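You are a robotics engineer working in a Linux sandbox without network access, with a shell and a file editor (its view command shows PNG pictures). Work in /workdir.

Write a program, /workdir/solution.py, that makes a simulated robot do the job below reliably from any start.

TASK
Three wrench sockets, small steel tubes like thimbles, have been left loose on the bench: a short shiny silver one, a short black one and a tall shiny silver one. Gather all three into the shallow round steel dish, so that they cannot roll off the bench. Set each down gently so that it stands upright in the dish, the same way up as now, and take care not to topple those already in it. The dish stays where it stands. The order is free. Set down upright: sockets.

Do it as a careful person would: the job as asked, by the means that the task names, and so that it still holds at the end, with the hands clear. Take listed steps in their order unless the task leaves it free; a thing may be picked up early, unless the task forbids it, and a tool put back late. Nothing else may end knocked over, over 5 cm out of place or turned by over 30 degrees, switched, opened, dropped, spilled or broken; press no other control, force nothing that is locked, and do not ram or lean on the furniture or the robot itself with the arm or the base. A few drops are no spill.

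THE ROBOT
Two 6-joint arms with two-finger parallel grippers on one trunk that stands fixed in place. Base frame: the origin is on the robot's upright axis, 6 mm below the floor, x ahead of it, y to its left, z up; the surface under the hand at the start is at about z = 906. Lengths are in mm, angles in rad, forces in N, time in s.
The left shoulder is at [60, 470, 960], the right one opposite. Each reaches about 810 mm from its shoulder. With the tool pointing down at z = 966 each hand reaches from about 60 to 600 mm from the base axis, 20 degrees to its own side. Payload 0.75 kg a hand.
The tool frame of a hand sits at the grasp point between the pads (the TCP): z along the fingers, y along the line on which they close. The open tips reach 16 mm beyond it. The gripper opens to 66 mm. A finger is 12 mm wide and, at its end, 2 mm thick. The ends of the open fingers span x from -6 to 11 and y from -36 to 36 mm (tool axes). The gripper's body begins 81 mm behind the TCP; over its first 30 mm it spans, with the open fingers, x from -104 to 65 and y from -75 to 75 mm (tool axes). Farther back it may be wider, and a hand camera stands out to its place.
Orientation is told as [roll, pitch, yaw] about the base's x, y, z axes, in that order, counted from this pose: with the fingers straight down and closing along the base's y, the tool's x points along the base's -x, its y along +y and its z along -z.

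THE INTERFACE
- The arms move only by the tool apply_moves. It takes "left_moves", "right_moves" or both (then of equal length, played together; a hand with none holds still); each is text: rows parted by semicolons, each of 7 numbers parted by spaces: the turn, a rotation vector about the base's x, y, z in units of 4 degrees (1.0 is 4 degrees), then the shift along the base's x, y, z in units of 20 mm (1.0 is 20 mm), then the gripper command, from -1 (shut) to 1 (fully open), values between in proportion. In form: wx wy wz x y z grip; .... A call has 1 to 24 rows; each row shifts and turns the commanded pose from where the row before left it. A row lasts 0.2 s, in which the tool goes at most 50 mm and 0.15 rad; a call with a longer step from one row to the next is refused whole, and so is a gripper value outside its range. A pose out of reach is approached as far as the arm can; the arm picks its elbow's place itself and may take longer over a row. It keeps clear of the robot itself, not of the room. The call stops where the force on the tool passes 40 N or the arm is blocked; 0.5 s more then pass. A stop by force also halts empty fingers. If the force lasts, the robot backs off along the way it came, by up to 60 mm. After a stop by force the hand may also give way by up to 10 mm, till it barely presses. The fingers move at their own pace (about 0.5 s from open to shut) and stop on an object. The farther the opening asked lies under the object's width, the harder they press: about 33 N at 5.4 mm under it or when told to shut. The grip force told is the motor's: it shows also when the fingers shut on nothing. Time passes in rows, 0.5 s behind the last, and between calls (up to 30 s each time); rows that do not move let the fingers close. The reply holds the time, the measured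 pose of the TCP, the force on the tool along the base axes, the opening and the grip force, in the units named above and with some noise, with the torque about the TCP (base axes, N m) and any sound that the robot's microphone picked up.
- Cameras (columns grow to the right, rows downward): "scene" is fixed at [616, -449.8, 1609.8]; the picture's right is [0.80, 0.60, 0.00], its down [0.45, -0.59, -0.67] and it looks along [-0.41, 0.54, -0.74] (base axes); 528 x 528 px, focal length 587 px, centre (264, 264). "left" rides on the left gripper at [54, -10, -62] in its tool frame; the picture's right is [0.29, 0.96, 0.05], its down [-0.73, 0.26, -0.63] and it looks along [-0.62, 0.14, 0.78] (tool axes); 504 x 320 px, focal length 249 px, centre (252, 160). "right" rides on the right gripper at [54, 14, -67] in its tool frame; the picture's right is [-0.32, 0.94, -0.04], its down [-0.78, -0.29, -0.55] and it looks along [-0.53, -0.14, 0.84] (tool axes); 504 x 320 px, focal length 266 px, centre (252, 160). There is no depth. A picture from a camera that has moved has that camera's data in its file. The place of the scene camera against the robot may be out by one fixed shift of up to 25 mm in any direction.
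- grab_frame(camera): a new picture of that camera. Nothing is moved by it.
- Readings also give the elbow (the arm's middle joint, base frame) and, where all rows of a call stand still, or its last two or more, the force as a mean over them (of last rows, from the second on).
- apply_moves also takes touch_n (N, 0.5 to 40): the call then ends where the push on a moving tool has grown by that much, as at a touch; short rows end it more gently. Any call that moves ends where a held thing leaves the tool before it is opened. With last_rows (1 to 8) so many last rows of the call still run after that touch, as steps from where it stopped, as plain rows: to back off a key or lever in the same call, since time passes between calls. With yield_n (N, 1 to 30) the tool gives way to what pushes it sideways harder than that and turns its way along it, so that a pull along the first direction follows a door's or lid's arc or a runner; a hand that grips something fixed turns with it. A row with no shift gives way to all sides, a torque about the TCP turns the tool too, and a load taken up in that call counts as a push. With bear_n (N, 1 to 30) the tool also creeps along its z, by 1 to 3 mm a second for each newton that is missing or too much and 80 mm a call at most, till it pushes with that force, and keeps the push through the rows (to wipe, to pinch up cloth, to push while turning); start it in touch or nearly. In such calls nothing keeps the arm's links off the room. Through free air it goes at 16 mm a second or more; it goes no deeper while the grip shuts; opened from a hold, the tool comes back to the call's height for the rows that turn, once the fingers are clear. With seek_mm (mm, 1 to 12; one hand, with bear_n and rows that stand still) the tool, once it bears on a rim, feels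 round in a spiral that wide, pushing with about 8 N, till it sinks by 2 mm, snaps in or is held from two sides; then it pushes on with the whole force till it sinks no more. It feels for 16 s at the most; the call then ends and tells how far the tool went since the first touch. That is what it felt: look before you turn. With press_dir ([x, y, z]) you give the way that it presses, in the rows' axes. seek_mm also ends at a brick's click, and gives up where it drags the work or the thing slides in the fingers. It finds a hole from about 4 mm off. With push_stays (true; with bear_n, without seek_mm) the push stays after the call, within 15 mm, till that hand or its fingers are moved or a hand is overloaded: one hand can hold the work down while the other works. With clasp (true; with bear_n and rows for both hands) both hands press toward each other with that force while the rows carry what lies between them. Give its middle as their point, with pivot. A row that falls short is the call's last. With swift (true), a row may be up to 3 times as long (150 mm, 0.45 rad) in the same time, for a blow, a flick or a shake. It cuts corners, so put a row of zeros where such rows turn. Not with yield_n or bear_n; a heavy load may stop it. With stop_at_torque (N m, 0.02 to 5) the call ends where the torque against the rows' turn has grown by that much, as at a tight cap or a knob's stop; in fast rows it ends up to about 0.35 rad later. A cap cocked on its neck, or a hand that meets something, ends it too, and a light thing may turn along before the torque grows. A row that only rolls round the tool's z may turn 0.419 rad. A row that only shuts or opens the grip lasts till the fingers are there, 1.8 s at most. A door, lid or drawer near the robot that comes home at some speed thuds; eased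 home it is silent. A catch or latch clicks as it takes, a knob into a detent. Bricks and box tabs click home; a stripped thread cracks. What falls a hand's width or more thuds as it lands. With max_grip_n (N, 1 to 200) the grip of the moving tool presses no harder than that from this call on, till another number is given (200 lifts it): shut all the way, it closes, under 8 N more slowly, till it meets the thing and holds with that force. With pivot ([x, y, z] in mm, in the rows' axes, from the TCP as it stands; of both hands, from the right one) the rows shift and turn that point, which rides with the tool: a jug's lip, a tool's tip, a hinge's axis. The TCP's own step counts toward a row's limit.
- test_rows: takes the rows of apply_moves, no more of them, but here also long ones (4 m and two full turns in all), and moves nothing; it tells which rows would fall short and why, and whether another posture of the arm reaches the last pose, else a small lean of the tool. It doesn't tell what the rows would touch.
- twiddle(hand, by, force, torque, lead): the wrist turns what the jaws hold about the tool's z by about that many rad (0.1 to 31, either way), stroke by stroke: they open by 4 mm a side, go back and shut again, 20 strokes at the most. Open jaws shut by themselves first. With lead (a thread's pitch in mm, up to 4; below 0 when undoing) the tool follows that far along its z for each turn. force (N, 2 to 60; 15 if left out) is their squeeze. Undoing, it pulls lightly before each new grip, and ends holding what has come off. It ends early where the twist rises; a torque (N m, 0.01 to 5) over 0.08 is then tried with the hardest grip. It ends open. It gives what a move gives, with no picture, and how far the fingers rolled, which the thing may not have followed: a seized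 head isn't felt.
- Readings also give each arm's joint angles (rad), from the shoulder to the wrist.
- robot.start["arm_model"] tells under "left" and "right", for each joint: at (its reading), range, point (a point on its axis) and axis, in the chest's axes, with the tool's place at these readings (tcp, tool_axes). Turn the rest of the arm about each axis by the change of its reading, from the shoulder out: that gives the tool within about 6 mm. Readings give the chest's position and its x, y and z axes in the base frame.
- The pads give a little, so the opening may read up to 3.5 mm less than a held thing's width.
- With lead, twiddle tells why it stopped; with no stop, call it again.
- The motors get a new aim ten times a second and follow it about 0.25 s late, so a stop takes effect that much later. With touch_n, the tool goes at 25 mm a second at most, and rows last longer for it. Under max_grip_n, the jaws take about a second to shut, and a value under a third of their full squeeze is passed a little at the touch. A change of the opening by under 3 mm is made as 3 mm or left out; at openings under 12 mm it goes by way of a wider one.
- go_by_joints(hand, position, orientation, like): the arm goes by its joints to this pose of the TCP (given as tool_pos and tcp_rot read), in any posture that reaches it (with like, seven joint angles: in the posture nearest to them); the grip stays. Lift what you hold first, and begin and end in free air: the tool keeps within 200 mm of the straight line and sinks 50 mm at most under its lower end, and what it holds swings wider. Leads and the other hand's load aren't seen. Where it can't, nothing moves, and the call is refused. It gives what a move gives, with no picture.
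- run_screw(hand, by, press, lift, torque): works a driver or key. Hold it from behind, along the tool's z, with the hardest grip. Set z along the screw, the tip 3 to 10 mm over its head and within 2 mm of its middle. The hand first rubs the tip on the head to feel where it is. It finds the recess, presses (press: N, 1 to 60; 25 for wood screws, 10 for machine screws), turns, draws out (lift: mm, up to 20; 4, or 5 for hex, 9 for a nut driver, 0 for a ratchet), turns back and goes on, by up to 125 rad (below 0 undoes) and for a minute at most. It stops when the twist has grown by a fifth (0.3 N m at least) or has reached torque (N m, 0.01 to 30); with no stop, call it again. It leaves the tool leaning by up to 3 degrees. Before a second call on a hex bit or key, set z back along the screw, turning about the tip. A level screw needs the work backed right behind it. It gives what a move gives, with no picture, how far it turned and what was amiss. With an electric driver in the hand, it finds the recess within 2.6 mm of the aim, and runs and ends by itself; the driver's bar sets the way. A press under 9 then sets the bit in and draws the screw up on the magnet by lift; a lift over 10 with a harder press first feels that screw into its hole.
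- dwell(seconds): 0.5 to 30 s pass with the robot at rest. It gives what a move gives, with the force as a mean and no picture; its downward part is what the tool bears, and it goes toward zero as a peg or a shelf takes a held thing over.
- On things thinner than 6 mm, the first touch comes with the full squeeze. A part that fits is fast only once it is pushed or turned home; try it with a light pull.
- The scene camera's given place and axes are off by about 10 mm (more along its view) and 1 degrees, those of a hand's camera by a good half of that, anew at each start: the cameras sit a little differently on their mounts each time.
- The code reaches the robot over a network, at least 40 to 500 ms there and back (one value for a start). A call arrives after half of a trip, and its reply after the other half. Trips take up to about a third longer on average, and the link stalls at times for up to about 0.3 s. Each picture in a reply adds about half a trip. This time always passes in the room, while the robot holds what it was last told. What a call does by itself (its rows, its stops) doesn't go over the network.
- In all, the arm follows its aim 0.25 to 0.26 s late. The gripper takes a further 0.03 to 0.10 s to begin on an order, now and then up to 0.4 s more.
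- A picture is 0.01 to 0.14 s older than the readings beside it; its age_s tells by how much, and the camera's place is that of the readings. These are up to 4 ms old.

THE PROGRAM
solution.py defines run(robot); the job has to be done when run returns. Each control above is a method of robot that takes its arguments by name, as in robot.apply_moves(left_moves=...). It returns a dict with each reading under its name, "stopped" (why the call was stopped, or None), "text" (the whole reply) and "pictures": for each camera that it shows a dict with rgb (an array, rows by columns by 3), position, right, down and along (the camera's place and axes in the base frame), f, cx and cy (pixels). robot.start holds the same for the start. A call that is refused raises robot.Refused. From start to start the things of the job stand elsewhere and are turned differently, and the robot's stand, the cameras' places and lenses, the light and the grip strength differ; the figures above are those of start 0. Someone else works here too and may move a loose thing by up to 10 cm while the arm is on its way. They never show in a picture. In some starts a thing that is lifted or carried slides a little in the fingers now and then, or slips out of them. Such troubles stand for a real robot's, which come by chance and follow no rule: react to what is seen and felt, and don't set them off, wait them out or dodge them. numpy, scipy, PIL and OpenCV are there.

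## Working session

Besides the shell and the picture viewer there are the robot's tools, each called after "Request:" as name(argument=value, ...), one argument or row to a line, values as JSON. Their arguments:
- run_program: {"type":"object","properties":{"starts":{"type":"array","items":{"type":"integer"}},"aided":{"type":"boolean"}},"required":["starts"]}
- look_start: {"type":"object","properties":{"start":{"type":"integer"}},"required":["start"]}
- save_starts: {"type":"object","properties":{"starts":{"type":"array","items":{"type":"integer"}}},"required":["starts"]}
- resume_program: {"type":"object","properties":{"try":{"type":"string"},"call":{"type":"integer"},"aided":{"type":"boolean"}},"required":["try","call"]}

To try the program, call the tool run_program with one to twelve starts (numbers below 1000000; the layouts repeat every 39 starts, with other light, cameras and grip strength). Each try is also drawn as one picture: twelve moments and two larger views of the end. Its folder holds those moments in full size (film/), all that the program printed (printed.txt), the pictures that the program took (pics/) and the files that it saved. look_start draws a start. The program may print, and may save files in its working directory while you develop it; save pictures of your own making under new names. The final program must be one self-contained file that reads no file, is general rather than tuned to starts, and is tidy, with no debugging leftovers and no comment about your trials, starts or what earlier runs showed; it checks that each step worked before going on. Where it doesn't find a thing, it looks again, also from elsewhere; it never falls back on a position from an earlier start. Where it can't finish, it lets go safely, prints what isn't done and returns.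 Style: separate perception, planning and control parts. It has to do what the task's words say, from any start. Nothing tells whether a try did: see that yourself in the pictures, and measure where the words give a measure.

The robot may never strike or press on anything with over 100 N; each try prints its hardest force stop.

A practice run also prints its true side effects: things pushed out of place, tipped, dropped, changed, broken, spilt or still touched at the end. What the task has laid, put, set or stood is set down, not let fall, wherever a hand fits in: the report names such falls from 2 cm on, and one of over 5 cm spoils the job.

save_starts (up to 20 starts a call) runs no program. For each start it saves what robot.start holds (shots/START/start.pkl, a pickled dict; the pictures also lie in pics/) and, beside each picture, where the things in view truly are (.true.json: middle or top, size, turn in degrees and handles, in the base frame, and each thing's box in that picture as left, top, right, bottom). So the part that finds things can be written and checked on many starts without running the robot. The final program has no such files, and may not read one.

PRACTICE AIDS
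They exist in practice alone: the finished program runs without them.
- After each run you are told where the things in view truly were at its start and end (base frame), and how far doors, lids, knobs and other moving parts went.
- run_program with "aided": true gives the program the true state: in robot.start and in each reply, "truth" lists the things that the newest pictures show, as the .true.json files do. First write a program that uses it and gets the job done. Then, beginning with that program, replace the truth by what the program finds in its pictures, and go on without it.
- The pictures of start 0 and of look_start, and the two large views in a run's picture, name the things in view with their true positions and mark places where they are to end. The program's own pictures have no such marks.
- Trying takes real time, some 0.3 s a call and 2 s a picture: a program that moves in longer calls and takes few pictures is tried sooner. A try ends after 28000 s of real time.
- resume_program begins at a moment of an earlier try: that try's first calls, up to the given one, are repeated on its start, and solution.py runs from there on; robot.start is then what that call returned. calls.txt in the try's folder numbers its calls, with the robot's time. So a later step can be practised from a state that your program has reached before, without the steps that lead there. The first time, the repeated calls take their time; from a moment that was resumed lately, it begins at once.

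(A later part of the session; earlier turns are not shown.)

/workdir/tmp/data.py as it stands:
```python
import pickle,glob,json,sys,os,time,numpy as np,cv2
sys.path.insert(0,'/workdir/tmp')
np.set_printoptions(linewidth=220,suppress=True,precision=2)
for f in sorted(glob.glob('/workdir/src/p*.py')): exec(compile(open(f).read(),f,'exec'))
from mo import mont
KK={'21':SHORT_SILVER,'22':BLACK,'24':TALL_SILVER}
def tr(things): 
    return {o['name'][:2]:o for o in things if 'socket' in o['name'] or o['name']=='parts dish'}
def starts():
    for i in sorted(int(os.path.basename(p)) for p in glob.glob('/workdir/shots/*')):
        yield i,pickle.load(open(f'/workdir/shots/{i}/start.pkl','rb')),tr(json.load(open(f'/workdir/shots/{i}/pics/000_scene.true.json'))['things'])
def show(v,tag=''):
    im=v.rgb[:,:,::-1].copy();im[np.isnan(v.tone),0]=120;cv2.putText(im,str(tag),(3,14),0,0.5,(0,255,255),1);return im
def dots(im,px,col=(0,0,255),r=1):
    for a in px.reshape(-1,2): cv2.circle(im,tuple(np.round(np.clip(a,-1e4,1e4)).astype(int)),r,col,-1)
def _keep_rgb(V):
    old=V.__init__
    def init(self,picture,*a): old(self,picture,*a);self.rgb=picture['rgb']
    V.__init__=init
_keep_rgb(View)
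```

```bash
cd /workdir && cat src/p3_bench.py src/p4_plan.py
```

```text
class Bench:
    """What is known of the things on the bench. A socket that is lost or held is absent."""

    def __init__(self):
        self.dish = None
        self.clutter = None
        self.sockets = {}
        self.last_seen = {}

    def ground(self, point):
        return self.dish.floor[2] if self.dish.covers(point) else 0.0

    def others(self, kind):
        return [socket for socket in self.sockets.values() if socket.kind is not kind]

    def gathered(self):
        return [socket for socket in self.sockets.values() if self.dish.bears(socket)]

    def loose(self):
        """The sockets that stand on the open bench."""
        return [s for s in self.sockets.values() if s.upright and not self.dish.covers(s.top)]

    def astray(self):
        """The sockets that have toppled or lean on the dish's wall."""
        fine = [socket.kind for socket in self.gathered() + self.loose()]
        return [socket for socket in self.sockets.values() if socket.kind not in fine]

    def waiting(self):
        done = [socket.kind for socket in self.gathered()]
        return [kind for kind in KINDS if kind not in done]

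    def lose(self, socket):
        self.sockets.pop(socket.kind, None)
        self.last_seen[socket.kind] = socket.middle

    def set_dish(self, dish):
        """Take a better measure of the dish; what stands in it goes along."""
        for socket in self.gathered():
            self.sockets[socket.kind] = replace(socket, top=socket.top + dish.base - self.dish.base)
        self.dish = dish

    def grounded(self, view, socket):
        """The socket, put on the ground along the line of sight."""
        point = socket.landmark
        ground = self.ground(socket.base if socket.slope > 0 else socket.top)
        z = ground + socket.kind.rest_height(socket.slope) + point[2] - socket.middle[2]
        return replace(socket, top=socket.top + view.slide_to(point, z) - point)

    def note(self, view, but=None):
        """Follow the sockets that stand on the open bench; tells whether one has been moved."""
        view = view.without(self.gathered() + self.astray(), margin=6)
        moved = False
        for kind, seen in find_standing(view, [s.kind for s in self.loose()]).items():
            seen = self.grounded(view, seen)
            taken = any(level_distance(seen.top, other.top) < 28 for other in self.others(kind))
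            away = level_distance(seen.top, self.sockets[kind].top)
            if kind is not but and 28 < away < 140 and not taken and not self.dish.covers(seen.top):
                self.sockets[kind], moved = seen, True
        return moved

    def guesses(self, view, kind):
        """Places where a view suggests that a lost socket may be, the likeliest first."""
        view = view.without(self.others(kind), margin=6)
        near = self.last_seen.get(kind, self.dish.base)
        found = [*find_standing(view, [kind]).values(), *find_toppled(view, kind, around(near, 260))]
        places = np.reshape([self.grounded(view, socket).middle for socket in found], (-1, 3))
        scores = np.array([socket.score for socket in found]) - level_distance(places, near) / 1500
        return [places[index] for index in peaks(places, scores, 40, 2) if scores[index] > 0.45]

    def identify(self, view, kind, near):
        """The socket in whatever pose a view from above shows it near this place, else None."""
        view, ground = view.without(self.others(kind)), self.ground(near)
        standing = track(view, Socket.standing(kind, np.array([*near[:2], ground])), 35)
        slopes = [LYING, UPTURNED] + [PROPPED, -PROPPED] * bool(self.dish.distance(near) < 45)
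        found = [standing] if standing else find_toppled(view, kind, around(near, 50), ground, slopes)
        return self.grounded(view, found[0]) if found else None


# ---------------------------------------------------------------------------- planning

LEANS = np.radians([16, 22, 28, 33, 38, 42])
TWISTS = np.radians(np.arange(165, 60, -10)) * np.array([[1], [-1]])
SLOT_SHARE = 0.54
SLOT_COUNT = 24
STEEPEST_LEAN = np.radians(42)
TRANSFER_COST = 9.0
TOO_COSTLY = 1000.0


@dataclass
class Pose:
    """A tool pose. Twist is the yaw counted from the arm's bearing, lean the pitch.

    With a twist near pi the fingers lean away from the shoulder, which lengthens the
    reach, and the hand's camera looks straight down.
    """
    position: np.ndarray
    twist: float
    lean: float
    roll: float = 0.0

    def __getitem__(self, index):
        return Pose(self.position[index], self.twist[index], self.lean[index], self.roll[index])


@dataclass
class Transfer:
    """One hand takes a socket and leaves it as the result; the poses are those of the pad point.

    With the opening 0 it is a nudge: the shut fingertips push the socket along.
    """
    hand: str
    opening: float
    pad: np.ndarray
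    socket: Socket
    result: Socket
    pick: Pose
    place: Pose

    def back(self):
        return replace(self, result=self.socket, place=self.pick)


def pick_opening(socket, dish):
    return 2 * socket.kind.radius + (17 if dish.covers(socket.middle) else 26)


def release_opening(kind):
    return 2 * kind.radius + 11


def gripper_points(opening):
    """Points (tool frame) and radii of balls that stand for the fingers and the hand's body."""
    balls = []
    for side, z in itertools.product((-1, 1), (16, 4, -8, -22, -38, -55)):
        low, high, inner, outer = finger_section(opening, max(z, -45))
        balls += [(x, side * y, z, 0) for x in (low, high) for y in (inner, outer)]
    balls += [(x, y, -96, 19) for x in (-20, 12) for y in (-60, -30, 0, 30, 60)]
    balls += [(x, y, z, 19) for x, z in ((-92, -109), (-64, -122), (-98, -128)) for y in (-10, 10)]
    balls += [(56, y, -72, 18) for y in (-14, 14)]
    balls = np.array(balls, float)
    return balls[:, :3], balls[:, 3]


class Kinematics:
    """Which tool poses an arm reaches with its elbow up."""

    def __init__(self, start, hand):
        model = start["arm_model"][hand]
        shoulder, elbow, wrist = np.array(model["point"])[[1, 3, 5]]
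        self.shoulder = shoulder + start["chest position"] - ROUGH_BENCH_HEIGHT * UP
        self.upper = np.linalg.norm(elbow - shoulder)
        self.fore = np.linalg.norm(wrist - elbow)
        self.hand_length = np.linalg.norm(model["tcp"] - wrist)
        self.span = 0.962 * (self.upper + self.fore)
        self.easy_span = 0.925 * (self.upper + self.fore)
        self.twist_limit = model["range"][6][1] - 0.15

    def bearing(self, position):
        offset = position - self.shoulder
        return np.arctan2(offset[..., 1], offset[..., 0])

    def orientation(self, pose):
        angles = np.stack(np.broadcast_arrays(
            pose.roll, pose.lean, self.bearing(pose.position) + pose.twist), axis=-1)
        turns = Rotation.from_euler("xyz", angles.reshape(-1, 3)).as_matrix()
        return turns.reshape(*angles.shape, 3) @ TOOL_DOWN

    def pose(self, position, tool):
        turn = tool @ TOOL_DOWN
        twist = np.arctan2(turn[..., 1, 0], turn[..., 0, 0]) - self.bearing(position)
        return Pose(position, (twist + np.pi) % (2 * np.pi) - np.pi,
                    -np.arcsin(np.clip(turn[..., 2, 0], -1, 1)),
                    np.arctan2(turn[..., 2, 1], turn[..., 2, 2]))

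    def tcp_pose(self, pose, point):
        """The TCP's pose that puts a point of the tool frame at the given pose's position."""
        return replace(pose, position=pose.position - self.orientation(pose) @ point)

    def wrist(self, pose):
        """The wrist's place as seen from the shoulder."""
        return pose.position - self.hand_length * self.orientation(pose)[..., 2] - self.shoulder

    def posture(self, pose):
        """How far the upper arm is raised and how far the elbow is bent."""
        wrist = self.wrist(pose)
        length = np.linalg.norm(wrist, axis=-1)
        half_bend = np.arccos(np.minimum(length / (self.upper + self.fore), 1))
        return np.arcsin(wrist[..., 2] / length) + half_bend, 2 * half_bend

    def reaches(self, pose):
        tool = self.orientation(pose)
        fingers, closing = tool[..., 2], tool[..., 1]
        wrist = self.wrist(pose)
        length = np.linalg.norm(wrist, axis=-1, keepdims=True)
        bend = (self.fore ** 2 + length ** 2 - self.upper ** 2) / (2 * self.fore * length)
        slope = np.arccos(wrist[..., 2:] / length) + np.arccos(np.clip(bend, -1, 1))
        forearm = np.sin(slope) * unit(wrist * [1, 1, 0]) + np.cos(slope) * UP
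        pitch = np.arccos(np.clip((forearm * fingers).sum(axis=-1), -1, 1))
        hinge = unit(np.cross(forearm, fingers))
        twist = np.arctan2((np.cross(closing, hinge) * fingers).sum(axis=-1),
                           (hinge * closing).sum(axis=-1))
        return ((length[..., 0] < self.span) & (length[..., 0] > 200) & (abs(hinge[..., 2]) < 0.75)
                & (pitch > 0.4) & (pitch < 2.05) & (abs(twist - pose.twist) < 1.5)
                & (np.maximum(abs(twist), abs(pose.twist) - 0.02) < self.twist_limit))

    def within_reach(self, pose, span):
        """The pose, drawn toward the shoulder till the wrist lies within the span."""
        for _ in range(3):
            wrist = self.wrist(pose)
            room = np.sqrt(span ** 2 - wrist[..., 2:] ** 2)
            excess = np.maximum(np.linalg.norm(wrist[..., :2], axis=-1, keepdims=True) - room, 0)
            pose = replace(pose, position=pose.position - excess * unit(wrist * [1, 1, 0]))
        return pose

    def avoid_stretch(self, pose):
        """Reach less far after a stop in this pose; a straight elbow's friction reads as force."""
        if np.linalg.norm(self.wrist(pose)) > self.easy_span:
            self.span, self.easy_span = self.span - 4, self.easy_span - 8

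    def way(self, start, goal, shares):
        """The poses at these shares of the straight way, bent in where it would leave the reach."""
        straight = Pose(start.position + shares[:, None] * (goal.position - start.position),
                        start.twist + shares * (goal.twist - start.twist),
                        start.lean + shares * (goal.lean - start.lean),
                        start.roll + shares * (goal.roll - start.roll))
        lengths = [np.linalg.norm(self.wrist(pose)) + 0.01 for pose in (start, goal)]
        return self.within_reach(straight, max(self.easy_span + 10, *lengths))


def other_hand(hand):
    return HANDS[1 - HANDS.index(hand)]


def crowding(clearance, wanted=12.0):
    """The cost of passing a thing with this clearance."""
    return np.maximum(wanted - clearance, 0) ** 2 / 10 + 40.0 * (clearance < 0)


def spot_costs(spots, socket, bench, others):
    """For leaving a socket a while: prefers room, the way to the dish and the bench's middle."""
    things = [bench.dish, bench.clutter, *others]
    room = np.min([thing.distance(spots + 30 * UP) for thing in things], axis=0)
    way = level_distance(spots, socket.middle) + level_distance(spots, bench.dish.base)
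    return (crowding(room - socket.kind.radius, 30) / 4 + way / 200
            + np.maximum(400 - spots[:, 0], 0) / 30
            + TOO_COSTLY * (bench.dish.covers(spots) | (room < socket.kind.radius + 6)))


class Grips:
    """The costs of an array of tool poses from which a socket is to be lifted so high."""

    def __init__(self, arm, poses, unease, opening, lift, dish):
        tools = arm.orientation(poses)
        lifted = replace(poses, position=poses.position + lift * UP)
        stretch = np.maximum(np.linalg.norm(arm.wrist(lifted), axis=-1) - arm.easy_span, 0)
        self.poses, self.dish, self.known = poses, dish, {}
        self.usable = arm.reaches(poses) & arm.reaches(lifted) & (unease < TOO_COSTLY)
        points, self.radii = gripper_points(opening)
        tcps = np.broadcast_to(poses.position, tools.shape[:-1])[self.usable]
        self.points = tcps[:, None] + points @ np.swapaxes(tools[self.usable], 1, 2)
        body_heights = np.where(self.radii > 0, self.points[..., 2], np.inf)
        self.own_cost = (TOO_COSTLY * ~self.usable + unease + (stretch / 10) ** 2
                         + crowding(self.least(body_heights), 20) + crowding(self.clearance(dish)))

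    def least(self, distances):
        gaps = np.full(self.usable.shape, np.inf)
        gaps[self.usable] = (distances - self.radii).min(axis=-1)
        return gaps

    def clearance(self, thing):
        return self.least(thing.distance(self.points))

    def cost(self, sockets, index=slice(None)):
        """The costs with these other sockets about."""
        total = self.own_cost[index]
        for socket in sockets:
            key = (socket.kind, *socket.top)
                wanted = 12 if self.dish.covers(socket.middle) else 18
                self.known[key] = crowding(self.clearance(socket), wanted)
            total = total + self.known[key][index]
        return total


def leaning_grips(arm, points, pad, opening, lift, dish):
    """Grips that lean away from the shoulder, indexed by point, lean, side and twist."""
    poses = arm.tcp_pose(Pose(points[:, None, None, None], TWISTS, LEANS[:, None, None]), pad)
    unease = (((np.degrees(poses.lean) - 26) / 10) ** 2
              + ((np.degrees(abs(poses.twist)) - 155) / 50) ** 2)
    return Grips(arm, poses, unease, opening, lift, dish)


class Gathering:
    """Chooses the order of the upright sockets, their places in the dish, hands and grips.

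    A socket that no hand can bring all the way is first stood where both hands reach.
    Cost arrays are indexed by place, lean, side of the twist and twist.
    """

    def __init__(self, arms, bench):
        self.arms, self.bench, self.dish, self.sockets = arms, bench, bench.dish, bench.sockets
        spots = grid((340, -160, 541, 161), 0.0, 20.0)
        self.spots = spots[np.all([level_distance(spots, arm.shoulder) < 690
                                   for arm in arms.values()], axis=0)]
        self.slots = self.dish.floor + SLOT_SHARE * self.dish.radius * spokes(SLOT_COUNT)
        self.grips = functools.cache(self.make_grips)
        self.relay = functools.cache(self.plan_relay)

    def make_grips(self, hand, kind, where):
        socket = self.sockets[kind]
        bases, opening, lift = {"pick": (socket.base[None], pick_opening(socket, self.dish), 25),
                                "spots": (self.spots, pick_opening(socket, self.dish), 50),
                                "slots": (self.slots, release_opening(kind), 48)}[where]
        points = Socket.standing(kind, bases).grip_point
        return leaning_grips(self.arms[hand], points, PAD_MIDDLE, opening, lift, self.dish)

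    def transfer(self, hand, kind, pick, place, base):
        """Cost and transfer of the cheapest grip that serves both a pick and a set-down."""
        total = pick.min(axis=-1) + place.min(axis=-1)
        lean, side = np.unravel_index(total.argmin(), total.shape)
        ends = self.sockets[kind], Socket.standing(kind, base)
        poses = [Pose(socket.grip_point, TWISTS[side, costs[lean, side].argmin()], LEANS[lean])
                 for socket, costs in zip(ends, (pick, place))]
        opening = pick_opening(self.sockets[kind], self.dish)
        return total[lean, side], Transfer(hand, opening, PAD_MIDDLE, *ends, *poses)

    def plan_relay(self, kind, taker, bystanders):
        """Costs of handing a socket over, by spot and the taker's grip, and the giver's costs."""
        giver = other_hand(taker)
        others = [self.sockets[other] for other in bystanders]
        pick = self.grips(giver, kind, "pick").cost(others, 0)
        give = self.grips(giver, kind, "spots").cost(others)
        take = self.grips(taker, kind, "spots").cost(others)
        giving = ((pick.min(axis=-1) + give.min(axis=-1)).min(axis=(1, 2)) + TRANSFER_COST
                  + spot_costs(self.spots, self.sockets[kind], self.bench, others))
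        return giving[:, None, None] + take.min(axis=-1), pick, give

    def delivery(self, kind, slot, bystanders, in_dish):
        """Cost and first transfer of the cheapest way to get a socket to a slot."""
        others = [self.sockets[other] for other in bystanders] + in_dish
        options = []
        for hand in HANDS:
            pick = self.grips(hand, kind, "pick").cost(others, 0)
            place = self.grips(hand, kind, "slots").cost(others, slot)
            options.append(self.transfer(hand, kind, pick, place, self.slots[slot]))
            if place.min() < min(options[-1][0] - TRANSFER_COST, TOO_COSTLY):
                costs, pick, give = self.relay(kind, hand, bystanders)
                costs = (costs + place.min(axis=-1)).min(axis=(1, 2))
                spot = costs.argmin()
                first = self.transfer(other_hand(hand), kind, pick, give[spot], self.spots[spot])
                options.append((costs[spot], first[1]))
        cost, transfer = min(options, key=lambda option: option[0])
        gaps = [other.distance(self.slots[slot] + 20 * UP) - kind.radius for other in in_dish]
        return cost + sum(2 * crowding(gap, 17) for gap in gaps), transfer

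    @staticmethod
    def arrangements(count):
        """Sets of slots for this many sockets, each about a third of a turn from the next."""
        third = SLOT_COUNT // 3
        steps = [third] if count != 2 else [third - 1, third, third + 1]
        return {tuple((first + way * step * n) % SLOT_COUNT for n in range(count))
                for first in range(SLOT_COUNT) for way in (1, -1) for step in steps}

    def next_transfer(self, kinds):
        """The transfer with which the best way to bring in these kinds begins, else None."""
        best = (np.inf, None)
        staying = [socket for kind, socket in self.sockets.items() if kind not in kinds]
        for order in itertools.permutations(kinds):
            for slots in self.arrangements(len(order)):
                in_dish, steps = list(staying), []
                for n, (kind, slot) in enumerate(zip(order, slots)):
                    steps.append(self.delivery(kind, slot, frozenset(order[n + 1:]), in_dish))
                    in_dish.append(Socket.standing(kind, self.slots[slot]))
                cost = sum(step[0] for step in steps)
                if cost < best[0] and steps[0][0] < TOO_COSTLY:
                    best = (cost, steps[0][1])
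        return best[1]


class Righting:
    """Chooses how to get a socket from any pose to stand upright on a free spot of the bench.

    The hand turns it by a quarter at most, leaning one way to pick and the other way to set
    down. Where that won't do, the socket is first laid where it can be taken from its mouth's
    side. Cost arrays are indexed by the fingers' angle to the socket's axis and the spin about it.
    """
    TURNS = Rotation.from_euler("yz", np.mgrid[-140:141:10, 0:360:10].reshape(2, -1).T, True)

    def __init__(self, arms, bench, socket):
        self.arms, self.bench, self.socket = arms, bench, socket
        self.others = bench.others(socket.kind)
        kind, spots = socket.kind, grid((360, -260, 541, 261), 0.0, 20.0)
        room = np.min([thing.distance(spots + 30 * UP)
                       for thing in [bench.dish, bench.clutter, *self.others]], axis=0)
        costs = spot_costs(spots, socket, bench, self.others) + crowding(room, 80) / 15
        chosen = peaks(spots, -costs, 55, 8)
        self.stands = [(costs[n], Socket.standing(kind, spots[n])) for n in chosen]
        self.beds = [(costs[n], Socket.centred(kind, spots[n] + kind.radius * UP, axis))
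                     for n in chosen for axis in spokes(12)]

    def grips(self, hand, socket, picking, skew=0):
        """Poses and costs of all grips on a socket. It may be set down a little aslant."""
        arm, dish = self.arms[hand], self.bench.dish
        axis = unit(socket.axis * [1, 1, 0]) if socket.lying else socket.axis
        turns = Rotation.from_euler("z", skew, degrees=True) * turn_to(axis) * self.TURNS
        tools = turns.as_matrix().reshape(-1, 36, 3, 3) @ TOOL_DOWN
        point = socket.middle if skew else socket.grip_point
        poses = arm.pose(np.broadcast_to(point, tools.shape[:3]), tools)
        lean, roll = np.degrees(poses.lean), np.degrees(poses.roll)
        barred = (abs(lean) > 51) | (abs(roll) > 25) | (tools[..., 2, 2] > -0.6)
        unease = (roll / 6) ** 2 + (lean / 30) ** 2
        if picking:
            barred |= (lean < -1) | (poses.lean > STEEPEST_LEAN)
            unease += (np.minimum(lean - 25, 0) / 10) ** 2
        poses.lean = np.clip(poses.lean, -STEEPEST_LEAN, STEEPEST_LEAN)
        opening = pick_opening(socket, dish) if picking else release_opening(socket.kind)
        grips = Grips(arm, arm.tcp_pose(poses, PAD_END), unease + TOO_COSTLY * barred, opening,
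                      45 if dish.covers(point) else 30, dish)
        tips = grips.least(grips.points[..., 2]) - self.bench.ground(point)
        return poses, (grips.cost(self.others) + np.minimum(tips - 3, 0) ** 2 / 2
                       + crowding(grips.clearance(self.bench.clutter), 16))

    def skews(self):
        """How far off square (degrees) the fingers may take the socket if they only shift it."""
        if not self.socket.lying:
            return ()
        stubby = self.socket.kind.height < 2.3 * self.socket.kind.radius
        return (15, -15, 90, 75, 105) if stubby else (15, -15)

    def transfers(self, hand, goals):
        """Cost and transfer of the cheapest ways to each goal, with the cost of going on."""
        ways = {skew: self.grips(hand, self.socket, True, skew) for skew in (0, *self.skews())}
        opening = pick_opening(self.socket, self.bench.dish)
        for onward, goal in goals:
            places, place = self.grips(hand, goal, False)
            for skew in ways if goal.lying else [0]:
                picks, pick = ways[skew]
                swing = abs(picks.twist[:, :, None] - places.twist[:, None])
                total = pick[:, :, None] + place[:, None] + swing + 10 * (swing > 3.4)
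                angle, a, b = np.unravel_index(total.argmin(), total.shape)
                yield total.min() + onward + 2 * TRANSFER_COST * bool(skew), Transfer(
                    hand, opening, PAD_END, self.socket, goal, picks[angle, a], places[angle, b])

    def standing_costs(self, hand):
        """What it costs this hand to stand the socket up from each of the beds."""
        place = np.min([cost + self.grips(hand, stand, False)[1].min(axis=1)
                        for cost, stand in self.stands], axis=0)
        return [(self.grips(hand, bed, True)[1].min(axis=1) + place).min() for _, bed in self.beds]

    def next_transfer(self):
        """Cost of the cheapest way, and the transfer that it begins with."""
        onward = np.min([self.standing_costs(hand) for hand in HANDS], axis=0) + TRANSFER_COST
        goals = self.stands + [(cost + more, bed) for (cost, bed), more in zip(self.beds, onward)
                               if more < onward.min() + TRANSFER_COST]
        return min((option for hand in HANDS for option in self.transfers(hand, goals)),
                   key=lambda option: option[0])


def finger_room(socket, dish):
    """How much room the dish's wall leaves beside a lying socket."""
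    flank = socket.kind.radius * unit(np.cross(socket.axis, UP))
    return min(dish.distance(socket.grip_point + side * flank + rise * UP)
               for side in (-1, 1) for rise in (-8, 4, 16))


def plan_nudge(arms, bench, socket):
    """Cost and transfer of the best push that takes a lying socket off the dish's wall."""
    kind, dish, others = socket.kind, bench.dish, bench.others(socket.kind)
    along = unit(socket.axis * [1, 1, 0])
    core = socket.middle + np.linspace(-1, 1, 3)[:, None] * (kind.height / 2 - 12) * socket.axis
    ways = [(sign * way, half) for sign in (-1, 1)
            for way, half in ((along, kind.height / 2), (np.cross(along, UP), kind.radius - 2))]
    options = []
    for (way, half), back, length, hand in itertools.product(ways, (5, 9), (15, 25, 40, 55), HANDS):
        result = replace(socket, top=socket.top + length * way)
        tips = socket.middle + 7 * UP - np.outer([half + back, half + 3 - length], way)
        grips = leaning_grips(arms[hand], tips, FINGERTIP, 0, 25, dish)
        costs = (grips.cost(others).mean(axis=0) + crowding(grips.clearance(socket)[0], 6)
                 + crowding(grips.clearance(bench.clutter)[0]) + TOO_COSTLY * ~grips.usable.all(0))
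        swept = core + np.linspace(0.3, 1, 5)[:, None, None] * length * way
        gap = min(thing.distance(swept).min() for thing in [dish, bench.clutter, *others])
        cost = (costs.min() + length / 15 + crowding(gap - kind.radius + 4, 8)
                + 2 * crowding(finger_room(result, dish), 16))
        lean, side, twist = np.unravel_index(costs.argmin(), costs.shape)
        poses = [Pose(tip, TWISTS[side, twist], LEANS[lean]) for tip in tips]
        options.append((cost, Transfer(hand, 0, FINGERTIP, socket, result, *poses)))
    return min(options, key=lambda option: option[0])


def in_the_way(arm, transfer, bench):
    """The other sockets that hand or load would touch where a transfer begins and ends."""
    kind = transfer.socket.kind
    others = bench.others(kind)
    gaps = [other.distance(transfer.result.hull()).min() - 2 for other in others]
    for pose, opening in ((transfer.pick, transfer.opening),
                          (transfer.place, min(transfer.opening, release_opening(kind)))):
        points, radii = gripper_points(opening)
        points = pose.position + (points - transfer.pad) @ arm.orientation(pose).T
        gaps = np.minimum(gaps, [(other.distance(points) - radii).min() for other in others])
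    return [other for other, gap in zip(others, gaps) if gap < 1]


def next_transfer(arms, bench):
    """Stand up what has toppled, else gather; first clear away a socket that is in the way."""
    def to_free_spot(sockets):
        options = [plan_nudge(arms, bench, socket)
                   if socket.lying and finger_room(socket, bench.dish) < 7
                   else Righting(arms, bench, socket).next_transfer() for socket in sockets]
        return min([(TOO_COSTLY, None), *options], key=lambda option: option[0])[1]

    transfer = to_free_spot(bench.astray())
    if transfer is None and bench.loose():
        transfer = Gathering(arms, bench).next_transfer([s.kind for s in bench.loose()])
    blocking = in_the_way(arms[transfer.hand], transfer, bench) if transfer else []
    return to_free_spot(socket for socket in blocking if socket.upright) or transfer


def carry_height(arm, start, goal, load, opening, things):
    """The lowest TCP height at which hand and load (tool frame) pass over all things."""
    points, radii = gripper_points(opening)
    points, radii = np.concatenate([points, load]), np.concatenate([radii, np.zeros(len(load))])
    way = arm.way(start, goal, np.linspace(0, 1, 40))
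    swept = (way.position * [1, 1, 0])[:, None] + points @ np.swapaxes(arm.orientation(way), 1, 2)
    height = 25 - swept[..., 2].min()
    while min((thing.distance(swept + height * UP) - radii).min() for thing in things) < 15:
        height += 3
    return height
```

```bash
cd /workdir && cat src/p5_arm.py src/p6_job.py src/z_dev.py tmp/exp_sab.py
```

```text
# ----------------------------------------------------------------------------- control

SAFE_HEIGHT = 115.0
MOST_ROUNDS = 24
LOOKING_TWIST = np.radians(150)
SHOULDER_LAG = (-0.004, 0.038)


class Setback(Exception):
    """A step did not work out, so the job has to be looked at afresh."""


class Arm:
    """Moves one arm by what its motors read, corrected by what its camera has shown."""

    def __init__(self, robot, hand):
        self.robot, self.hand = robot, hand
        self.kinematics = Kinematics(robot.start, hand)
        self.read_pose = tool_pose(robot.start, hand)
        self.width = robot.start[hand + "_gripper_width"]
        self.camera = HandCamera(robot.start["pictures"][hand], *self.read_pose)
        self.camera.calibrate(robot.start["pictures"][hand], self.width)
        self.opening, self.squeeze, self.resting = FULL_OPENING, 0.0, False
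        self.bench_height = ROUGH_BENCH_HEIGHT
        self.tilt = np.zeros(3)
        self.lag = 0.0
        self.load = None

    def heading(self, tcp):
        return Rotation.from_rotvec(self.kinematics.bearing(tcp)[..., None] * UP)

    def tilt_turn(self, tcp):
        """How the hand is truly turned against its reading; the tilt swings with the arm."""
        return Rotation.from_rotvec(self.heading(tcp).apply(self.tilt))

    @property
    def tcp(self):
        return self.read_pose[0] - self.bench_height * UP

    @property
    def tool(self):
        return self.tilt_turn(self.tcp).as_matrix() @ self.read_pose[1]

    @property
    def pose(self):
        return self.kinematics.pose(self.tcp, self.tool)

    @property
    def held(self):
        """Where the load, which is kept in the tool frame, now is."""
        return replace(self.load, top=self.tcp + self.tool @ self.load.top,
                       axis=self.tool @ self.load.axis)

    def hold(self, socket):
        self.load = replace(socket, top=(socket.top - self.tcp) @ self.tool,
                            axis=socket.axis @ self.tool)

    def look(self):
        picture = self.robot.grab_frame(camera=self.hand)["pictures"][self.hand]
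        self.read_pose = self.camera.read_tool_pose(picture)
        if self.width > 55 and self.camera.quality < 0.98:
            self.camera.calibrate(picture, self.width)
        return self.camera.view(picture, self.tcp, self.tool, self.width)

    def learn_tilt(self, sightings, point):
        """Add a sighting of a still point, and fit the tilt that keeps it from seeming to drift.

        Gives the point as it lies with the new tilt.
        """
        offset = self.tilt_turn(self.tcp).inv().apply(point - self.tcp)
        sightings.append([*(self.tcp + offset)[:2], offset[2]])
        spread = np.array(sightings) - np.mean(sightings, axis=0)
        heading, depths, inertia = self.heading(self.tcp), spread[:, 2], 200.0
        slope = np.cross(heading.apply(self.tilt), UP)[:2]
        slope = (inertia * slope - depths @ spread[:, :2]) / (inertia + depths @ depths)
        self.tilt = np.clip(heading.inv().apply(np.cross(UP, [*slope, 0])), -0.14, 0.14)
        return self.tcp + self.tilt_turn(self.tcp).apply(offset)

    def play(self, turns, shifts):
        grip = 2 * self.opening / FULL_OPENING - 1
        rows = []
        for turn, shift in zip(turns, shifts):
            parts = int(max(np.linalg.norm(turn) / 0.145, np.linalg.norm(shift) / 48)) + 1
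            row = (*np.degrees(turn) / 4 / parts, *shift / 20 / parts, grip)
            rows += [" ".join(f"{value:.4f}" for value in row)] * parts
        for first in range(0, len(rows), 24):
            self.send(";".join(rows[first:first + 24]))

    def send(self, rows):
        try:
            reply = self.robot.apply_moves(**{self.hand + "_moves": rows})
        except self.robot.Refused as refusal:
            raise Setback(f"a move was refused ({refusal})") from refusal
        self.read_pose = tool_pose(reply, self.hand)
        self.width = reply[self.hand + "_gripper_width"]
        self.squeeze = reply[self.hand + "_grasp_force"]
        self.resting = reply[self.hand + "_ft_force"][2] > 11
        if reply["stopped"]:
            self.lag = 0.0
        if self.load and not self.grips(self.load.kind):
            raise Setback(f"the {self.load.kind.name} has left the fingers")
        if reply["stopped"]:
            self.kinematics.avoid_stretch(self.pose)
            raise Setback(f"the {self.hand} arm was stopped ({reply['stopped']})")

    def grips(self, kind):
        return self.opening == 0 and self.squeeze > 5 and -10 < self.width - 2 * kind.radius < 9

    def set_opening(self, opening):
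        self.opening = opening
        self.play(np.zeros((2, 3)), np.zeros((2, 3)))

    def follow(self, way):
        """Go through the poses, aiming ahead of the shoulder by what its friction holds back."""
        lags = [self.lag]
        for raising in np.diff(self.kinematics.posture(way)[0]):
            lags.append(np.clip(lags[-1] + 5 * raising, *SHOULDER_LAG))
        self.lag = lags[-1]
        hinges = unit(np.cross(self.kinematics.wrist(way), UP))
        ahead = Rotation.from_rotvec(np.array(lags)[:, None] * hinges)
        tools = (ahead * self.tilt_turn(way.position).inv()
                 * Rotation.from_matrix(self.kinematics.orientation(way)))
        self.play((tools[1:] * tools[:-1].inv()).as_rotvec(),
                  np.diff(ahead.apply(way.position - self.kinematics.shoulder), axis=0))

    def move(self, goal):
        """Go straight to the goal, or as near as the arm reaches, easing in and out."""
        kinematics, start = self.kinematics, self.pose
        goal = kinematics.within_reach(goal, kinematics.span + 4)
        shares = np.linspace(0, 1, 30)
        way = kinematics.way(start, goal, shares)
        tools, bends = Rotation.from_matrix(kinematics.orientation(way)), kinematics.posture(way)[1]
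        strides = np.linalg.norm(np.diff(way.position, axis=0), axis=1)
        rows = np.max([strides / (16 if self.load else 26),
                       (tools[1:] * tools[:-1].inv()).magnitude() / 0.085,
                       abs(np.diff(bends)) / (0.07 * bends[1:] + 0.005)], axis=0)
        done = np.cumsum([0, *rows + 1e-6])
        eased = (1 - np.cos(np.linspace(0, np.pi, int(done[-1]) + 2))) / 2
        self.follow(kinematics.way(start, goal, np.interp(eased * done[-1], done, shares)))

    def shift(self, offset):
        self.move(replace(self.pose, position=self.tcp + offset))

    def rise(self, height):
        """Go straight up till the TCP is at least this high."""
        goal = replace(self.pose, position=np.array([*self.tcp[:2], height + 3]))
        for _ in range(6):
            if self.tcp[2] >= height - 3:
                return
            self.move(goal)
        raise Setback(f"the {self.hand} arm does not rise")

    def park(self, twist=None):
        """Stand aside, high in front of the shoulder."""
        place = (self.kinematics.shoulder * [1, 0.95, 0]) + [235, 0, 210]
        if level_distance(self.tcp, place) > 40 or twist is not None:
            self.rise(SAFE_HEIGHT)
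            self.move(Pose(place, self.pose.twist if twist is None else twist, np.radians(10)))

    def hover(self, pose, height):
        """Travel to above the pose, clear of all that stands on the bench."""
        if abs(pose.twist - self.pose.twist) > 2.7:
            self.park()
            self.park(pose.twist)
        self.rise(SAFE_HEIGHT)
        goal = replace(pose, position=np.array([*pose.position[:2], height]))
        self.move(self.kinematics.within_reach(goal, self.kinematics.span - 8))

    def look_down(self, point, height, side=None):
        """The view from above a point; the farther it lies, the more the hand leans out."""
        twist = np.copysign(LOOKING_TWIST, side or self.pose.twist)
        lean = np.interp(level_distance(point, self.kinematics.shoulder), [610, 720], [28, 46])
        self.hover(Pose(point, twist, np.radians(lean)), height)
        return self.look()

    def offset_to(self, point, target):
        return target - self.tcp - self.tool @ point

    def lower(self, point, target, tolerance=1.5):
        """Bring a point of the tool frame down onto the target, keeping over it all the way."""
        error = self.offset_to(point, target)
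        for _ in range(14):
            aside, height = np.hypot(*error[:2]), self.tcp[2]
            if aside < tolerance and error[2] > -2:
                return
            self.shift([*error[:2], 0 if aside > 5 else np.clip(0.9 * error[2], -14, 0)])
            error = self.offset_to(point, target)
            if self.resting and height - self.tcp[2] < 2.5:
                self.shift(2 * UP)
                break
        if np.hypot(*error[:2]) > 4 or error[2] < -6:
            raise Setback(f"the {self.hand} hand does not get down to its aim")

    def sweep(self, point, target):
        """Take a point of the tool frame to the target in short, slow steps."""
        way = self.offset_to(point, target)
        for share in np.linspace(1, 0, int(np.linalg.norm(way) / 5) + 2)[1:]:
            self.shift(self.offset_to(point, target - share * way))

    def touch_down(self, rest):
        """Let the load sink in small steps till the ground holds it, its middle about at rest."""
        heights = [self.held.middle[2] - rest]
        while heights[-1] > -18:
            self.shift(-2.5 * UP)
            heights.append(self.held.middle[2] - rest)
            if len(heights) > 3 and heights[-4] - heights[-1] < 2.0 and heights[-1] < 12:
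                return
            if len(heights) > 7 and heights[-8] - heights[-1] < 4.0:
                break
        raise Setback("the socket found no footing where it was expected")

    def let_go(self):
        """Ease the push, open the fingers a little and draw them off upward."""
        self.shift(3 * UP)
        socket, self.load = self.held, None
        self.set_opening(release_opening(socket.kind))
        self.rise(socket.hull()[:, 2].max() + 25)
        self.rise(SAFE_HEIGHT)
        self.opening = FULL_OPENING


class Survey:
    """Points the cameras at the bench and keeps what is known of it up to date."""

    def __init__(self, robot, arms, bench):
        self.robot, self.arms, self.bench = robot, arms, bench
        self.scene_shift = -ROUGH_BENCH_HEIGHT * UP

    def use(self, hand):
        """This hand's arm, with the other one out of its way."""
        self.arms[other_hand(hand)].park()
        return self.arms[hand]

    def nearest_arm(self, point):
        return self.use(min(HANDS, key=lambda hand: level_distance(
            point, self.arms[hand].kinematics.shoulder)))

    def scene_view(self):
        picture = self.robot.grab_frame(camera="scene")["pictures"]["scene"]
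        position, axes = camera_pose(picture)
        loads = [arm.held for arm in self.arms.values() if arm.load]
        return View(picture, position + self.scene_shift, axes).without(loads, margin=12)

    def open_view(self):
        """The scene camera's view with both arms out of it."""
        for arm in self.arms.values():
            arm.park()
        return self.scene_view()

    def search_views(self):
        """Views of the whole bench: the scene camera's, then the hands' from place to place."""
        yield self.open_view()
        for side in (1, -1):
            for x, y in ((400, 280), (560, 220), (520, 70), (350, 70)):
                point = np.array([x, side * y, 0.0])
                yield self.nearest_arm(point).look_down(point, 210)

    def locate_dish(self):
        """Find the dish, measure it from close by, and set the scene camera right by it."""
        dish = next(filter(None, map(find_dish, self.search_views())), None)
        if dish is None:
            raise Setback("the dish is nowhere to be seen")
        rough, sightings = dish, []
        arm = self.nearest_arm(dish.base)
        for height in (170, SAFE_HEIGHT):
            view = arm.look_down(dish.base, height)
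            dish = find_dish(view, around(dish.base, 80))
            if dish is None:
                raise Setback("the dish is not where it seemed to be")
            base = view.position + (dish.base - view.position) * rough.radius / dish.radius
            base = arm.learn_tilt(sightings, base)
            arm.bench_height += base[2]
            dish = Dish(base * [1, 1, 0], rough.radius)
        self.scene_shift += dish.base - rough.base
        self.bench.dish = dish

    def inspect(self, kind, near, arm=None):
        """Look from above at a place where a socket may be; tells whether it is there."""
        arm = arm or self.nearest_arm(near)
        for height in (160, SAFE_HEIGHT):
            seen = self.bench.identify(arm.look_down(near, height), kind, near)
            if seen is None:
                return False
            if seen.upright and level_distance(seen.middle, near) < 20:
                break
            near = seen.middle
        self.bench.sockets[kind] = seen
        return True

    def search(self, kind):
        """Look for a socket where it was last, then wherever a view of the bench suggests."""
        bench = self.bench
        if kind in bench.last_seen and self.inspect(kind, bench.last_seen[kind]):
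            return True
        return any(self.inspect(kind, place)
                   for view in self.search_views() for place in bench.guesses(view, kind))

    def review_dish(self, arm):
        """See from above that the dish is in its place and that all in it still stand."""
        bench = self.bench
        view = arm.look_down(bench.dish.base, 160)
        dish = fit_dish(view.without(bench.sockets.values()), bench.dish, 16)
        if dish.score > 0.5:
            bench.set_dish(dish)
        for socket in bench.gathered():
            if seen := track(view, socket, 12):
                bench.sockets[socket.kind] = bench.grounded(view, seen)
            else:
                bench.lose(socket)
        if dish.score <= 0.5:
            self.locate_dish()

    def update(self):
        """Find whatever has no known place."""
        bench = self.bench
        if bench.dish is None:
            self.locate_dish()
            view = self.open_view()
            for kind, socket in find_standing(view).items():
                bench.sockets[kind] = bench.grounded(view, socket)
            bench.clutter = find_clutter(view, bench.dish, bench.sockets.values())
        elif bench.loose():
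            bench.note(self.scene_view())
        for kind in KINDS:
            if kind not in bench.sockets:
                self.search(kind)
        if bench.astray():
            view = self.open_view()
            bench.note(view)
            bench.clutter = find_clutter(view, bench.dish, bench.sockets.values())


class Job:
    """Looks, plans and moves one socket at a time till all stand in the dish."""

    def __init__(self, robot):
        self.arms = {hand: Arm(robot, hand) for hand in HANDS}
        self.bench = Bench()
        self.survey = Survey(robot, self.arms, self.bench)

    def sight(self, arm, view, kind, sightings, reach=10):
        """Take a socket's place anew from a hand's view, and the hand's errors with it."""
        bench = self.bench
        expected = bench.sockets[kind]
        seen = track(view, expected, reach)
        if seen is None:
            bench.note(view)
            if bench.sockets[kind] is expected:
                bench.lose(expected)
            raise Setback(f"the {kind.name} is not where it was")
        point = arm.learn_tilt(sightings, seen.landmark)
        error = point[2] - expected.landmark[2]
        arm.bench_height += error
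        bench.sockets[kind] = replace(seen, top=seen.top + point - error * UP - seen.landmark)
        if bench.note(view, but=kind):
            raise Setback("a socket has been moved")

    def approach(self, arm, transfer):
        """Go down to a transfer's pick pose, steering by the socket as the camera sees it."""
        planned, kind, sightings = transfer.socket, transfer.socket.kind, []
        depth = planned.hull()[:, 2].max() - transfer.pick.position[2]

        def aim(gap):
            """The pick pose, following the socket as last seen, with the pad this far over it."""
            socket = self.bench.sockets[kind]
            shift = socket.middle - planned.middle + (depth + gap) * UP
            return replace(transfer.pick, position=transfer.pick.position + shift,
                           twist=transfer.pick.twist + np.cross(planned.axis, socket.axis)[2])

        def look(reach=10):
            self.sight(arm, arm.look(), kind, sightings if planned.upright else [], reach)

        if not planned.upright:
            for height in (190, SAFE_HEIGHT):
                view = arm.look_down(planned.middle, height, side=transfer.pick.twist)
                self.sight(arm, view, kind, sightings, 26)
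        arm.opening = transfer.opening or FULL_OPENING
        arm.hover(aim(0), max(SAFE_HEIGHT, aim(90).position[2]))
        if planned.upright:
            look(26)
        for gap in (55, 30) if transfer.opening else (60, 42):
            arm.move(arm.kinematics.tcp_pose(aim(gap), transfer.pad))
            look()
        if transfer.opening:
            arm.lower(transfer.pad, aim(19 - transfer.pad[2]).position, 2.5)
            look()
        else:
            arm.set_opening(0)
        arm.lower(transfer.pad, aim(-depth).position)
        if planned.upright:
            look()
            arm.lower(transfer.pad, aim(-depth).position, 2.5)
        socket = self.bench.sockets[kind]
        self.bench.lose(socket)
        return socket

    def nudge(self, arm, transfer):
        socket = self.approach(arm, transfer)
        push = transfer.place.position - transfer.pick.position
        end = transfer.place.position + socket.middle - transfer.socket.middle
        arm.sweep(FINGERTIP, end)
        arm.sweep(FINGERTIP, end - 9 * unit(push))
        arm.rise(SAFE_HEIGHT)
        self.bench.lose(transfer.result)

    def pick(self, arm, transfer):
        socket = self.approach(arm, transfer)
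        arm.set_opening(0)
        if not arm.grips(socket.kind):
            raise Setback(f"the fingers missed the {socket.kind.name}")
        arm.hold(socket)
        self.check_load(arm)

    @staticmethod
    def check_load(arm):
        """See how an upright socket sits in the fingers; gives the view with it blanked."""
        view = arm.look()
        if unit(view.position - arm.held.top) @ arm.held.axis > 0.7:
            seen = track_mouth(view, arm.held, 8)
            if seen.score > 0.55:
                arm.hold(seen)
        return view.without([arm.held])

    def carry(self, arm, transfer):
        bench = self.bench
        arm.rise(transfer.pick.position[2] + 30)
        self.check_load(arm)
        if bench.loose():
            bench.note(self.survey.scene_view())
        goal = replace(transfer.place, position=transfer.result.middle)
        goal = arm.kinematics.tcp_pose(goal, arm.load.middle)
        goal.position[2] = carry_height(arm.kinematics, arm.pose, goal, arm.load.hull(), arm.width,
                                        [bench.dish, *bench.sockets.values()])
        arm.rise(goal.position[2])
        arm.move(goal)

    def set_down(self, arm, transfer):
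        bench, kind, target = self.bench, transfer.result.kind, transfer.result.middle
        into_dish = bench.dish.covers(target)
        for gap in (36, 13):
            if into_dish:
                view = self.check_load(arm).without(bench.gathered())
                dish = fit_dish(view, bench.dish, 14 if gap > 20 else 5)
                if dish.score < 0.42:
                    raise Setback("the dish is not where it was")
                scale = dish.radius / bench.dish.radius
                target = dish.base + (target - bench.dish.base) * [scale, scale, 1]
                bench.set_dish(dish)
            arm.lower(arm.load.middle, target + gap * UP, 1.5 if into_dish else 3)
        arm.touch_down(target[2])
        left = Socket.centred(kind, arm.held.middle, transfer.result.axis)
        bench.lose(left)
        arm.let_go()
        if into_dish and left.upright:
            bench.sockets[kind] = left
            self.survey.review_dish(arm)
        elif not self.survey.inspect(kind, left.middle, arm):
            raise Setback(f"the {kind.name} is not where it was set down")

    def perform(self, transfer):
        """Carry out a transfer; a socket that can't be delivered goes back where it was."""
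        arm = self.survey.use(transfer.hand)
        if transfer.opening == 0:
            self.nudge(arm, transfer)
            return
        self.pick(arm, transfer)
        try:
            self.carry(arm, transfer)
            self.set_down(arm, transfer)
        except Setback:
            if arm.load and arm.grips(arm.load.kind):
                self.carry(arm, transfer.back())
                self.set_down(arm, transfer.back())
            raise

    def free_hands(self):
        """Set down on the spot whatever is still held, and lift both hands clear."""
        for arm in self.arms.values():
            if arm.load:
                held = arm.held
                self.bench.lose(held)
                gap = held.hull()[:, 2].min() - self.bench.ground(held.middle)
                with contextlib.suppress(Setback):
                    if arm.grips(held.kind):
                        arm.touch_down(held.middle[2] - gap)
                arm.load = None
            if arm.opening == 0 and arm.width > 2.5:
                arm.set_opening(release_opening(TALL_SILVER))
            arm.rise(SAFE_HEIGHT)
            arm.opening = FULL_OPENING

    def work(self):
        kinematics = {hand: arm.kinematics for hand, arm in self.arms.items()}
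        troubled = False
        for _ in range(MOST_ROUNDS):
            try:
                self.free_hands()
                if troubled and self.bench.dish:
                    self.survey.review_dish(self.survey.nearest_arm(self.bench.dish.base))
                troubled = False
                self.survey.update()
                transfer = next_transfer(kinematics, self.bench)
                if transfer is None:
                    break
                self.perform(transfer)
            except Setback as setback:
                print(f"Looking again: {setback}.")
                troubled = True

    def finish(self):
        for step in (self.free_hands, *(arm.park for arm in self.arms.values())):
            try:
                step()
            except Setback as setback:
                print(f"While clearing the hands: {setback}.")
        for kind in self.bench.waiting():
            print(f"Not done: the {kind.name} does not stand in the dish.")


def run(robot):
    job = Job(robot)
    job.work()
    job.finish()


import pickle as _pickle, sys as _sys
_job_run = run


class _Recorder:
    def __init__(self, robot):
        self._robot, self.Refused = robot, robot.Refused
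        self.log = [("start", "", {}, robot.start)]
        self.start = {k: v for k, v in robot.start.items() if k != "truth"}

    def __getattr__(self, name):
        def call(**kw):
            f, names = _sys._getframe(1), []
            while f and f.f_code.co_name != "work":
                names.append(f.f_code.co_name)
                f = f.f_back
            try:
                reply = getattr(self._robot, name)(**kw)
            except self.Refused as e:
                self.log.append((name, ">".join(names[::-1]), kw, {"refused": str(e)}))
                raise
            self.log.append((name, ">".join(names[::-1]), kw, reply))
            return {k: v for k, v in reply.items() if k != "truth"}
        return call


def run(robot):
    recorder = _Recorder(robot)
    try:
        _job_run(recorder)
    finally:
        _pickle.dump(recorder.log, open("log.pkl", "wb"))


import builtins as _builtins
def print(*a): _builtins.print(" ".join(map(str, a))[:120])
_perform = Job.perform
def _loud(self, t):
    f = lambda p: "(%d %d %d)" % tuple(np.round(np.degrees([p.twist, p.lean, p.roll])))
    if t.pad is not PAD_MIDDLE:
        print(len(getattr(self.survey.robot, "log", [])), t.socket.kind.name[:5], t.hand[0], t.socket.middle[:2].round(), f(t.pick), f(t.place), "UP" if t.result.upright else "lay" if t.opening else "nudge")
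    _perform(self, t)
Job.perform = _loud


_carry = Job.carry
def _sabotage(self, arm, transfer):
    if not hasattr(self, "rng"):
        self.rng = np.random.default_rng(int(abs(arm.robot.start['left_tool_pos'][0] * 10 + arm.robot.start['right_tool_pos'][1] * 1000)))
        self.when, self.over = self.rng.integers(3), self.rng.random() < 0.45
    self.when -= 1
    if self.when != -1:
        return _carry(self, arm, transfer)
    if self.over: _carry(self, arm, transfer)
    else: arm.rise(arm.tcp[2] + 22)
    arm.move(replace(arm.pose, roll=self.rng.choice([-1, 1]) * 0.6))
    print("SABOTAGE", arm.load.kind.name[:5], self.over)
    arm.set_opening(arm.width + 9)
Job.carry = _sabotage
```

```bash
cd /workdir/tmp && cat mkly.py evly.py ed.py lg.py pics.py; ls ../runs | tail -20
```

```text
from lg import *
# collect views with toppled sockets: (tag, view, kind, true centre, ground)
out=[]
for d in sys.argv[1:]:
    L=load(d);st=L[0][3];T0=tr(st['truth']);bz=T0['24']['centre'][2]-32
    cams={}
    for h in HANDS:
        cams[h]=HandCamera(st['pictures'][h],*tool_pose(st,h));cams[h].calibrate(st['pictures'][h],66)
    W={h:66 for h in HANDS};T=dict(T0);seen={}
    for n,(name,stk,kw,r) in enumerate(L):
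        for h in HANDS: W[h]=r.get(h+'_gripper_width',W[h])
        if name!='grab_frame':continue
        T2=tr(r['truth']);T.update(T2);c=kw['camera'];p=r['pictures'][c]
        for k,o in T2.items():
            if k=='pa' or o['tilt']<60 or o['centre'][2]>bz+45:continue
            ctr=np.array(o['centre'])-bz*UP
            if c=='scene':
                if (k,*ctr) in seen: continue
                seen[(k,*ctr)]=1
                pos,ax=camera_pose(p);v=View(p,pos-bz*UP,ax)
            else:
                tcp,tool=cams[c].read_tool_pose(p);v=cams[c].view(p,tcp-bz*UP,tool,W[c])
            if np.isnan(v.at(ctr+24*spokes(8))).sum()>1 or ('look_down' not in stk and int(d[:3])>9) or (d=='011_start2' and n>200):continue
            g=4.5 if level_distance(ctr,np.array(T['pa']['centre']))<55 else 0
            out.append((f'{d[:3]}_{d[9:]} {n}{c[0]} {k}',v.__dict__,k,ctr,g,o['tilt']))
pickle.dump(out,open('ly.pkl','wb'));print(len(out))
from lg import *
ims=[];which=sys.argv[1]
for tag,vd,k,ctr,g,tilt in pickle.load(open('ly.pkl','rb')):
    if (tag.split()[1][-1]=='s')!=(which=='s'):continue
    v=View.__new__(View);v.__dict__=vd;t0=time.time()
    F=find_toppled(v,KK[k],around(ctr,200 if which=='s' else 45),g,[LYING,UPTURNED,PROPPED,-PROPPED])
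    if not F: print(tag,'none');continue
    e=lambda s:level_distance(v.slide_to(s.middle,ctr[2]),ctr)
    b=F[0];o=[s for s in F if level_distance(v.slide_to(s.middle,16),v.slide_to(b.middle,16))>25];alt=[s for s in F if s.axis@b.axis<0.8 and all(s is not x for x in o)]
    print(tag[2:],f'{b.score:.2f} dz {b.middle[2]-ctr[2]:.0f}','' if abs(90-np.degrees(b.slope)-tilt)<7 else f'WRONG {90-np.degrees(b.slope):.0f}/{tilt}',f'alt {alt[0].score:.2f}' if alt else '')
    c=v.project(b.middle);h=(KK[k].height*.5+14)/v.pixel_size(b.middle);Z=80/h
    M=np.array([[Z,0,80-Z*c[0]],[0,Z,80-Z*c[1]]]);im=cv2.warpAffine(v.rgb[:,:,::-1].copy(),M,(160,160))
    dots(im,(silhouette(v,KK[k],b.middle[None],b.axis)[0]-c)*Z+80);dots(im,(v.project(b.top)-c)*Z+80,(0,255,0),3)
    cv2.putText(im,tag,(2,10),0,0.38,(0,255,255),1);ims.append(im)
mont(ims,9,'v.png')
def edit(name, *pairs):
    p='/workdir/src/'+name+'.py';s=open(p).read()
    for pair in pairs:
        if len(pair)==2:
            assert s.count(pair[0])>=1,(name,pair[0]);s=s.replace(*pair)
        else:
            a=s.index(pair[0]);b=s.index(pair[1],a+1) if pair[1] else len(s);s=s[:a]+pair[2]+s[b:]
    open(p,'w').write(s)
from data import *
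def load(d): return pickle.load(open(glob.glob(f'/workdir/runs/*{d}/log.pkl')[0],'rb'))
def dump(d,a=0,b=999,pat=''):
    L=load(d);T={}
    for n,(name,st,kw,r) in enumerate(L):
        if r.get('truth'): 
            T2=tr(r['truth']);ch={k:o for k,o in T2.items() if k not in T or np.abs(np.subtract(o['centre'],T[k]['centre'])).max()>0.9 or abs(o.get('tilt',0)-T[k].get('tilt',0))>0.9};T.update(T2)
        else: ch={}
        if not(a<=n<=b) or pat not in st:continue
        st=st.replace('step>','').replace('>play','').replace('>send','').replace('_loud>perform>','').replace('>follow','')
        if name=='apply_moves':
            h=[k for k in kw if 'moves' in k][0][:-6];rows=np.array([x.split() for x in kw[h+'_moves'].split(';')],float)
            if 'refused' in r: print(n,st,r);continue
            print(n,st,h[0],f"t{r['time_s']:.0f} n{len(rows)} d",np.round(rows[:,3:6].sum(0)*20,1),'p',np.round(np.subtract(r[h+'_tool_pos'],[0,0,903]),1),'F',np.round(r[h+'_ft_force']).astype(int),'w',r[h+'_gripper_width'],(r['stopped'] or '')[10:70],[l for l in r['text'].split('\n') if 'sound' in l.lower() or 'heard' in l.lower()] or '')
        else: print(n,st,kw.get('camera'),' '.join(f"{k}:{np.subtract(o['centre'],[0,0,903])} t{o.get('tilt')}" for k,o in ch.items()))
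if __name__=='__main__': dump(sys.argv[1],*[int(x) for x in sys.argv[2:4]],*sys.argv[4:])
from lg import *
ims=[]
for a in sys.argv[1:]:
    d,ns=a.split(':');L=load(d)
    for n in map(int,ns.split(',')):
        r=L[n][3];im=list(r['pictures'].values())[0]['rgb'][:,:,::-1].copy()
        if im.shape[0]>400: im=im[190:510,12:516].copy()
        cv2.putText(im,f'{d} {n}',(3,14),0,0.5,(0,255,255),1);ims.append(im)
mont(ims,3,'v.png')
009_start40
009_start42
009_start45
009_start49
009_start50
009_start51
009_start55
009_start56
010_start0
010_start1
010_start2
010_start4
011_start1
011_start2
011_start3
011_start5
011_start6
011_start7
011_start8
011_start9
```

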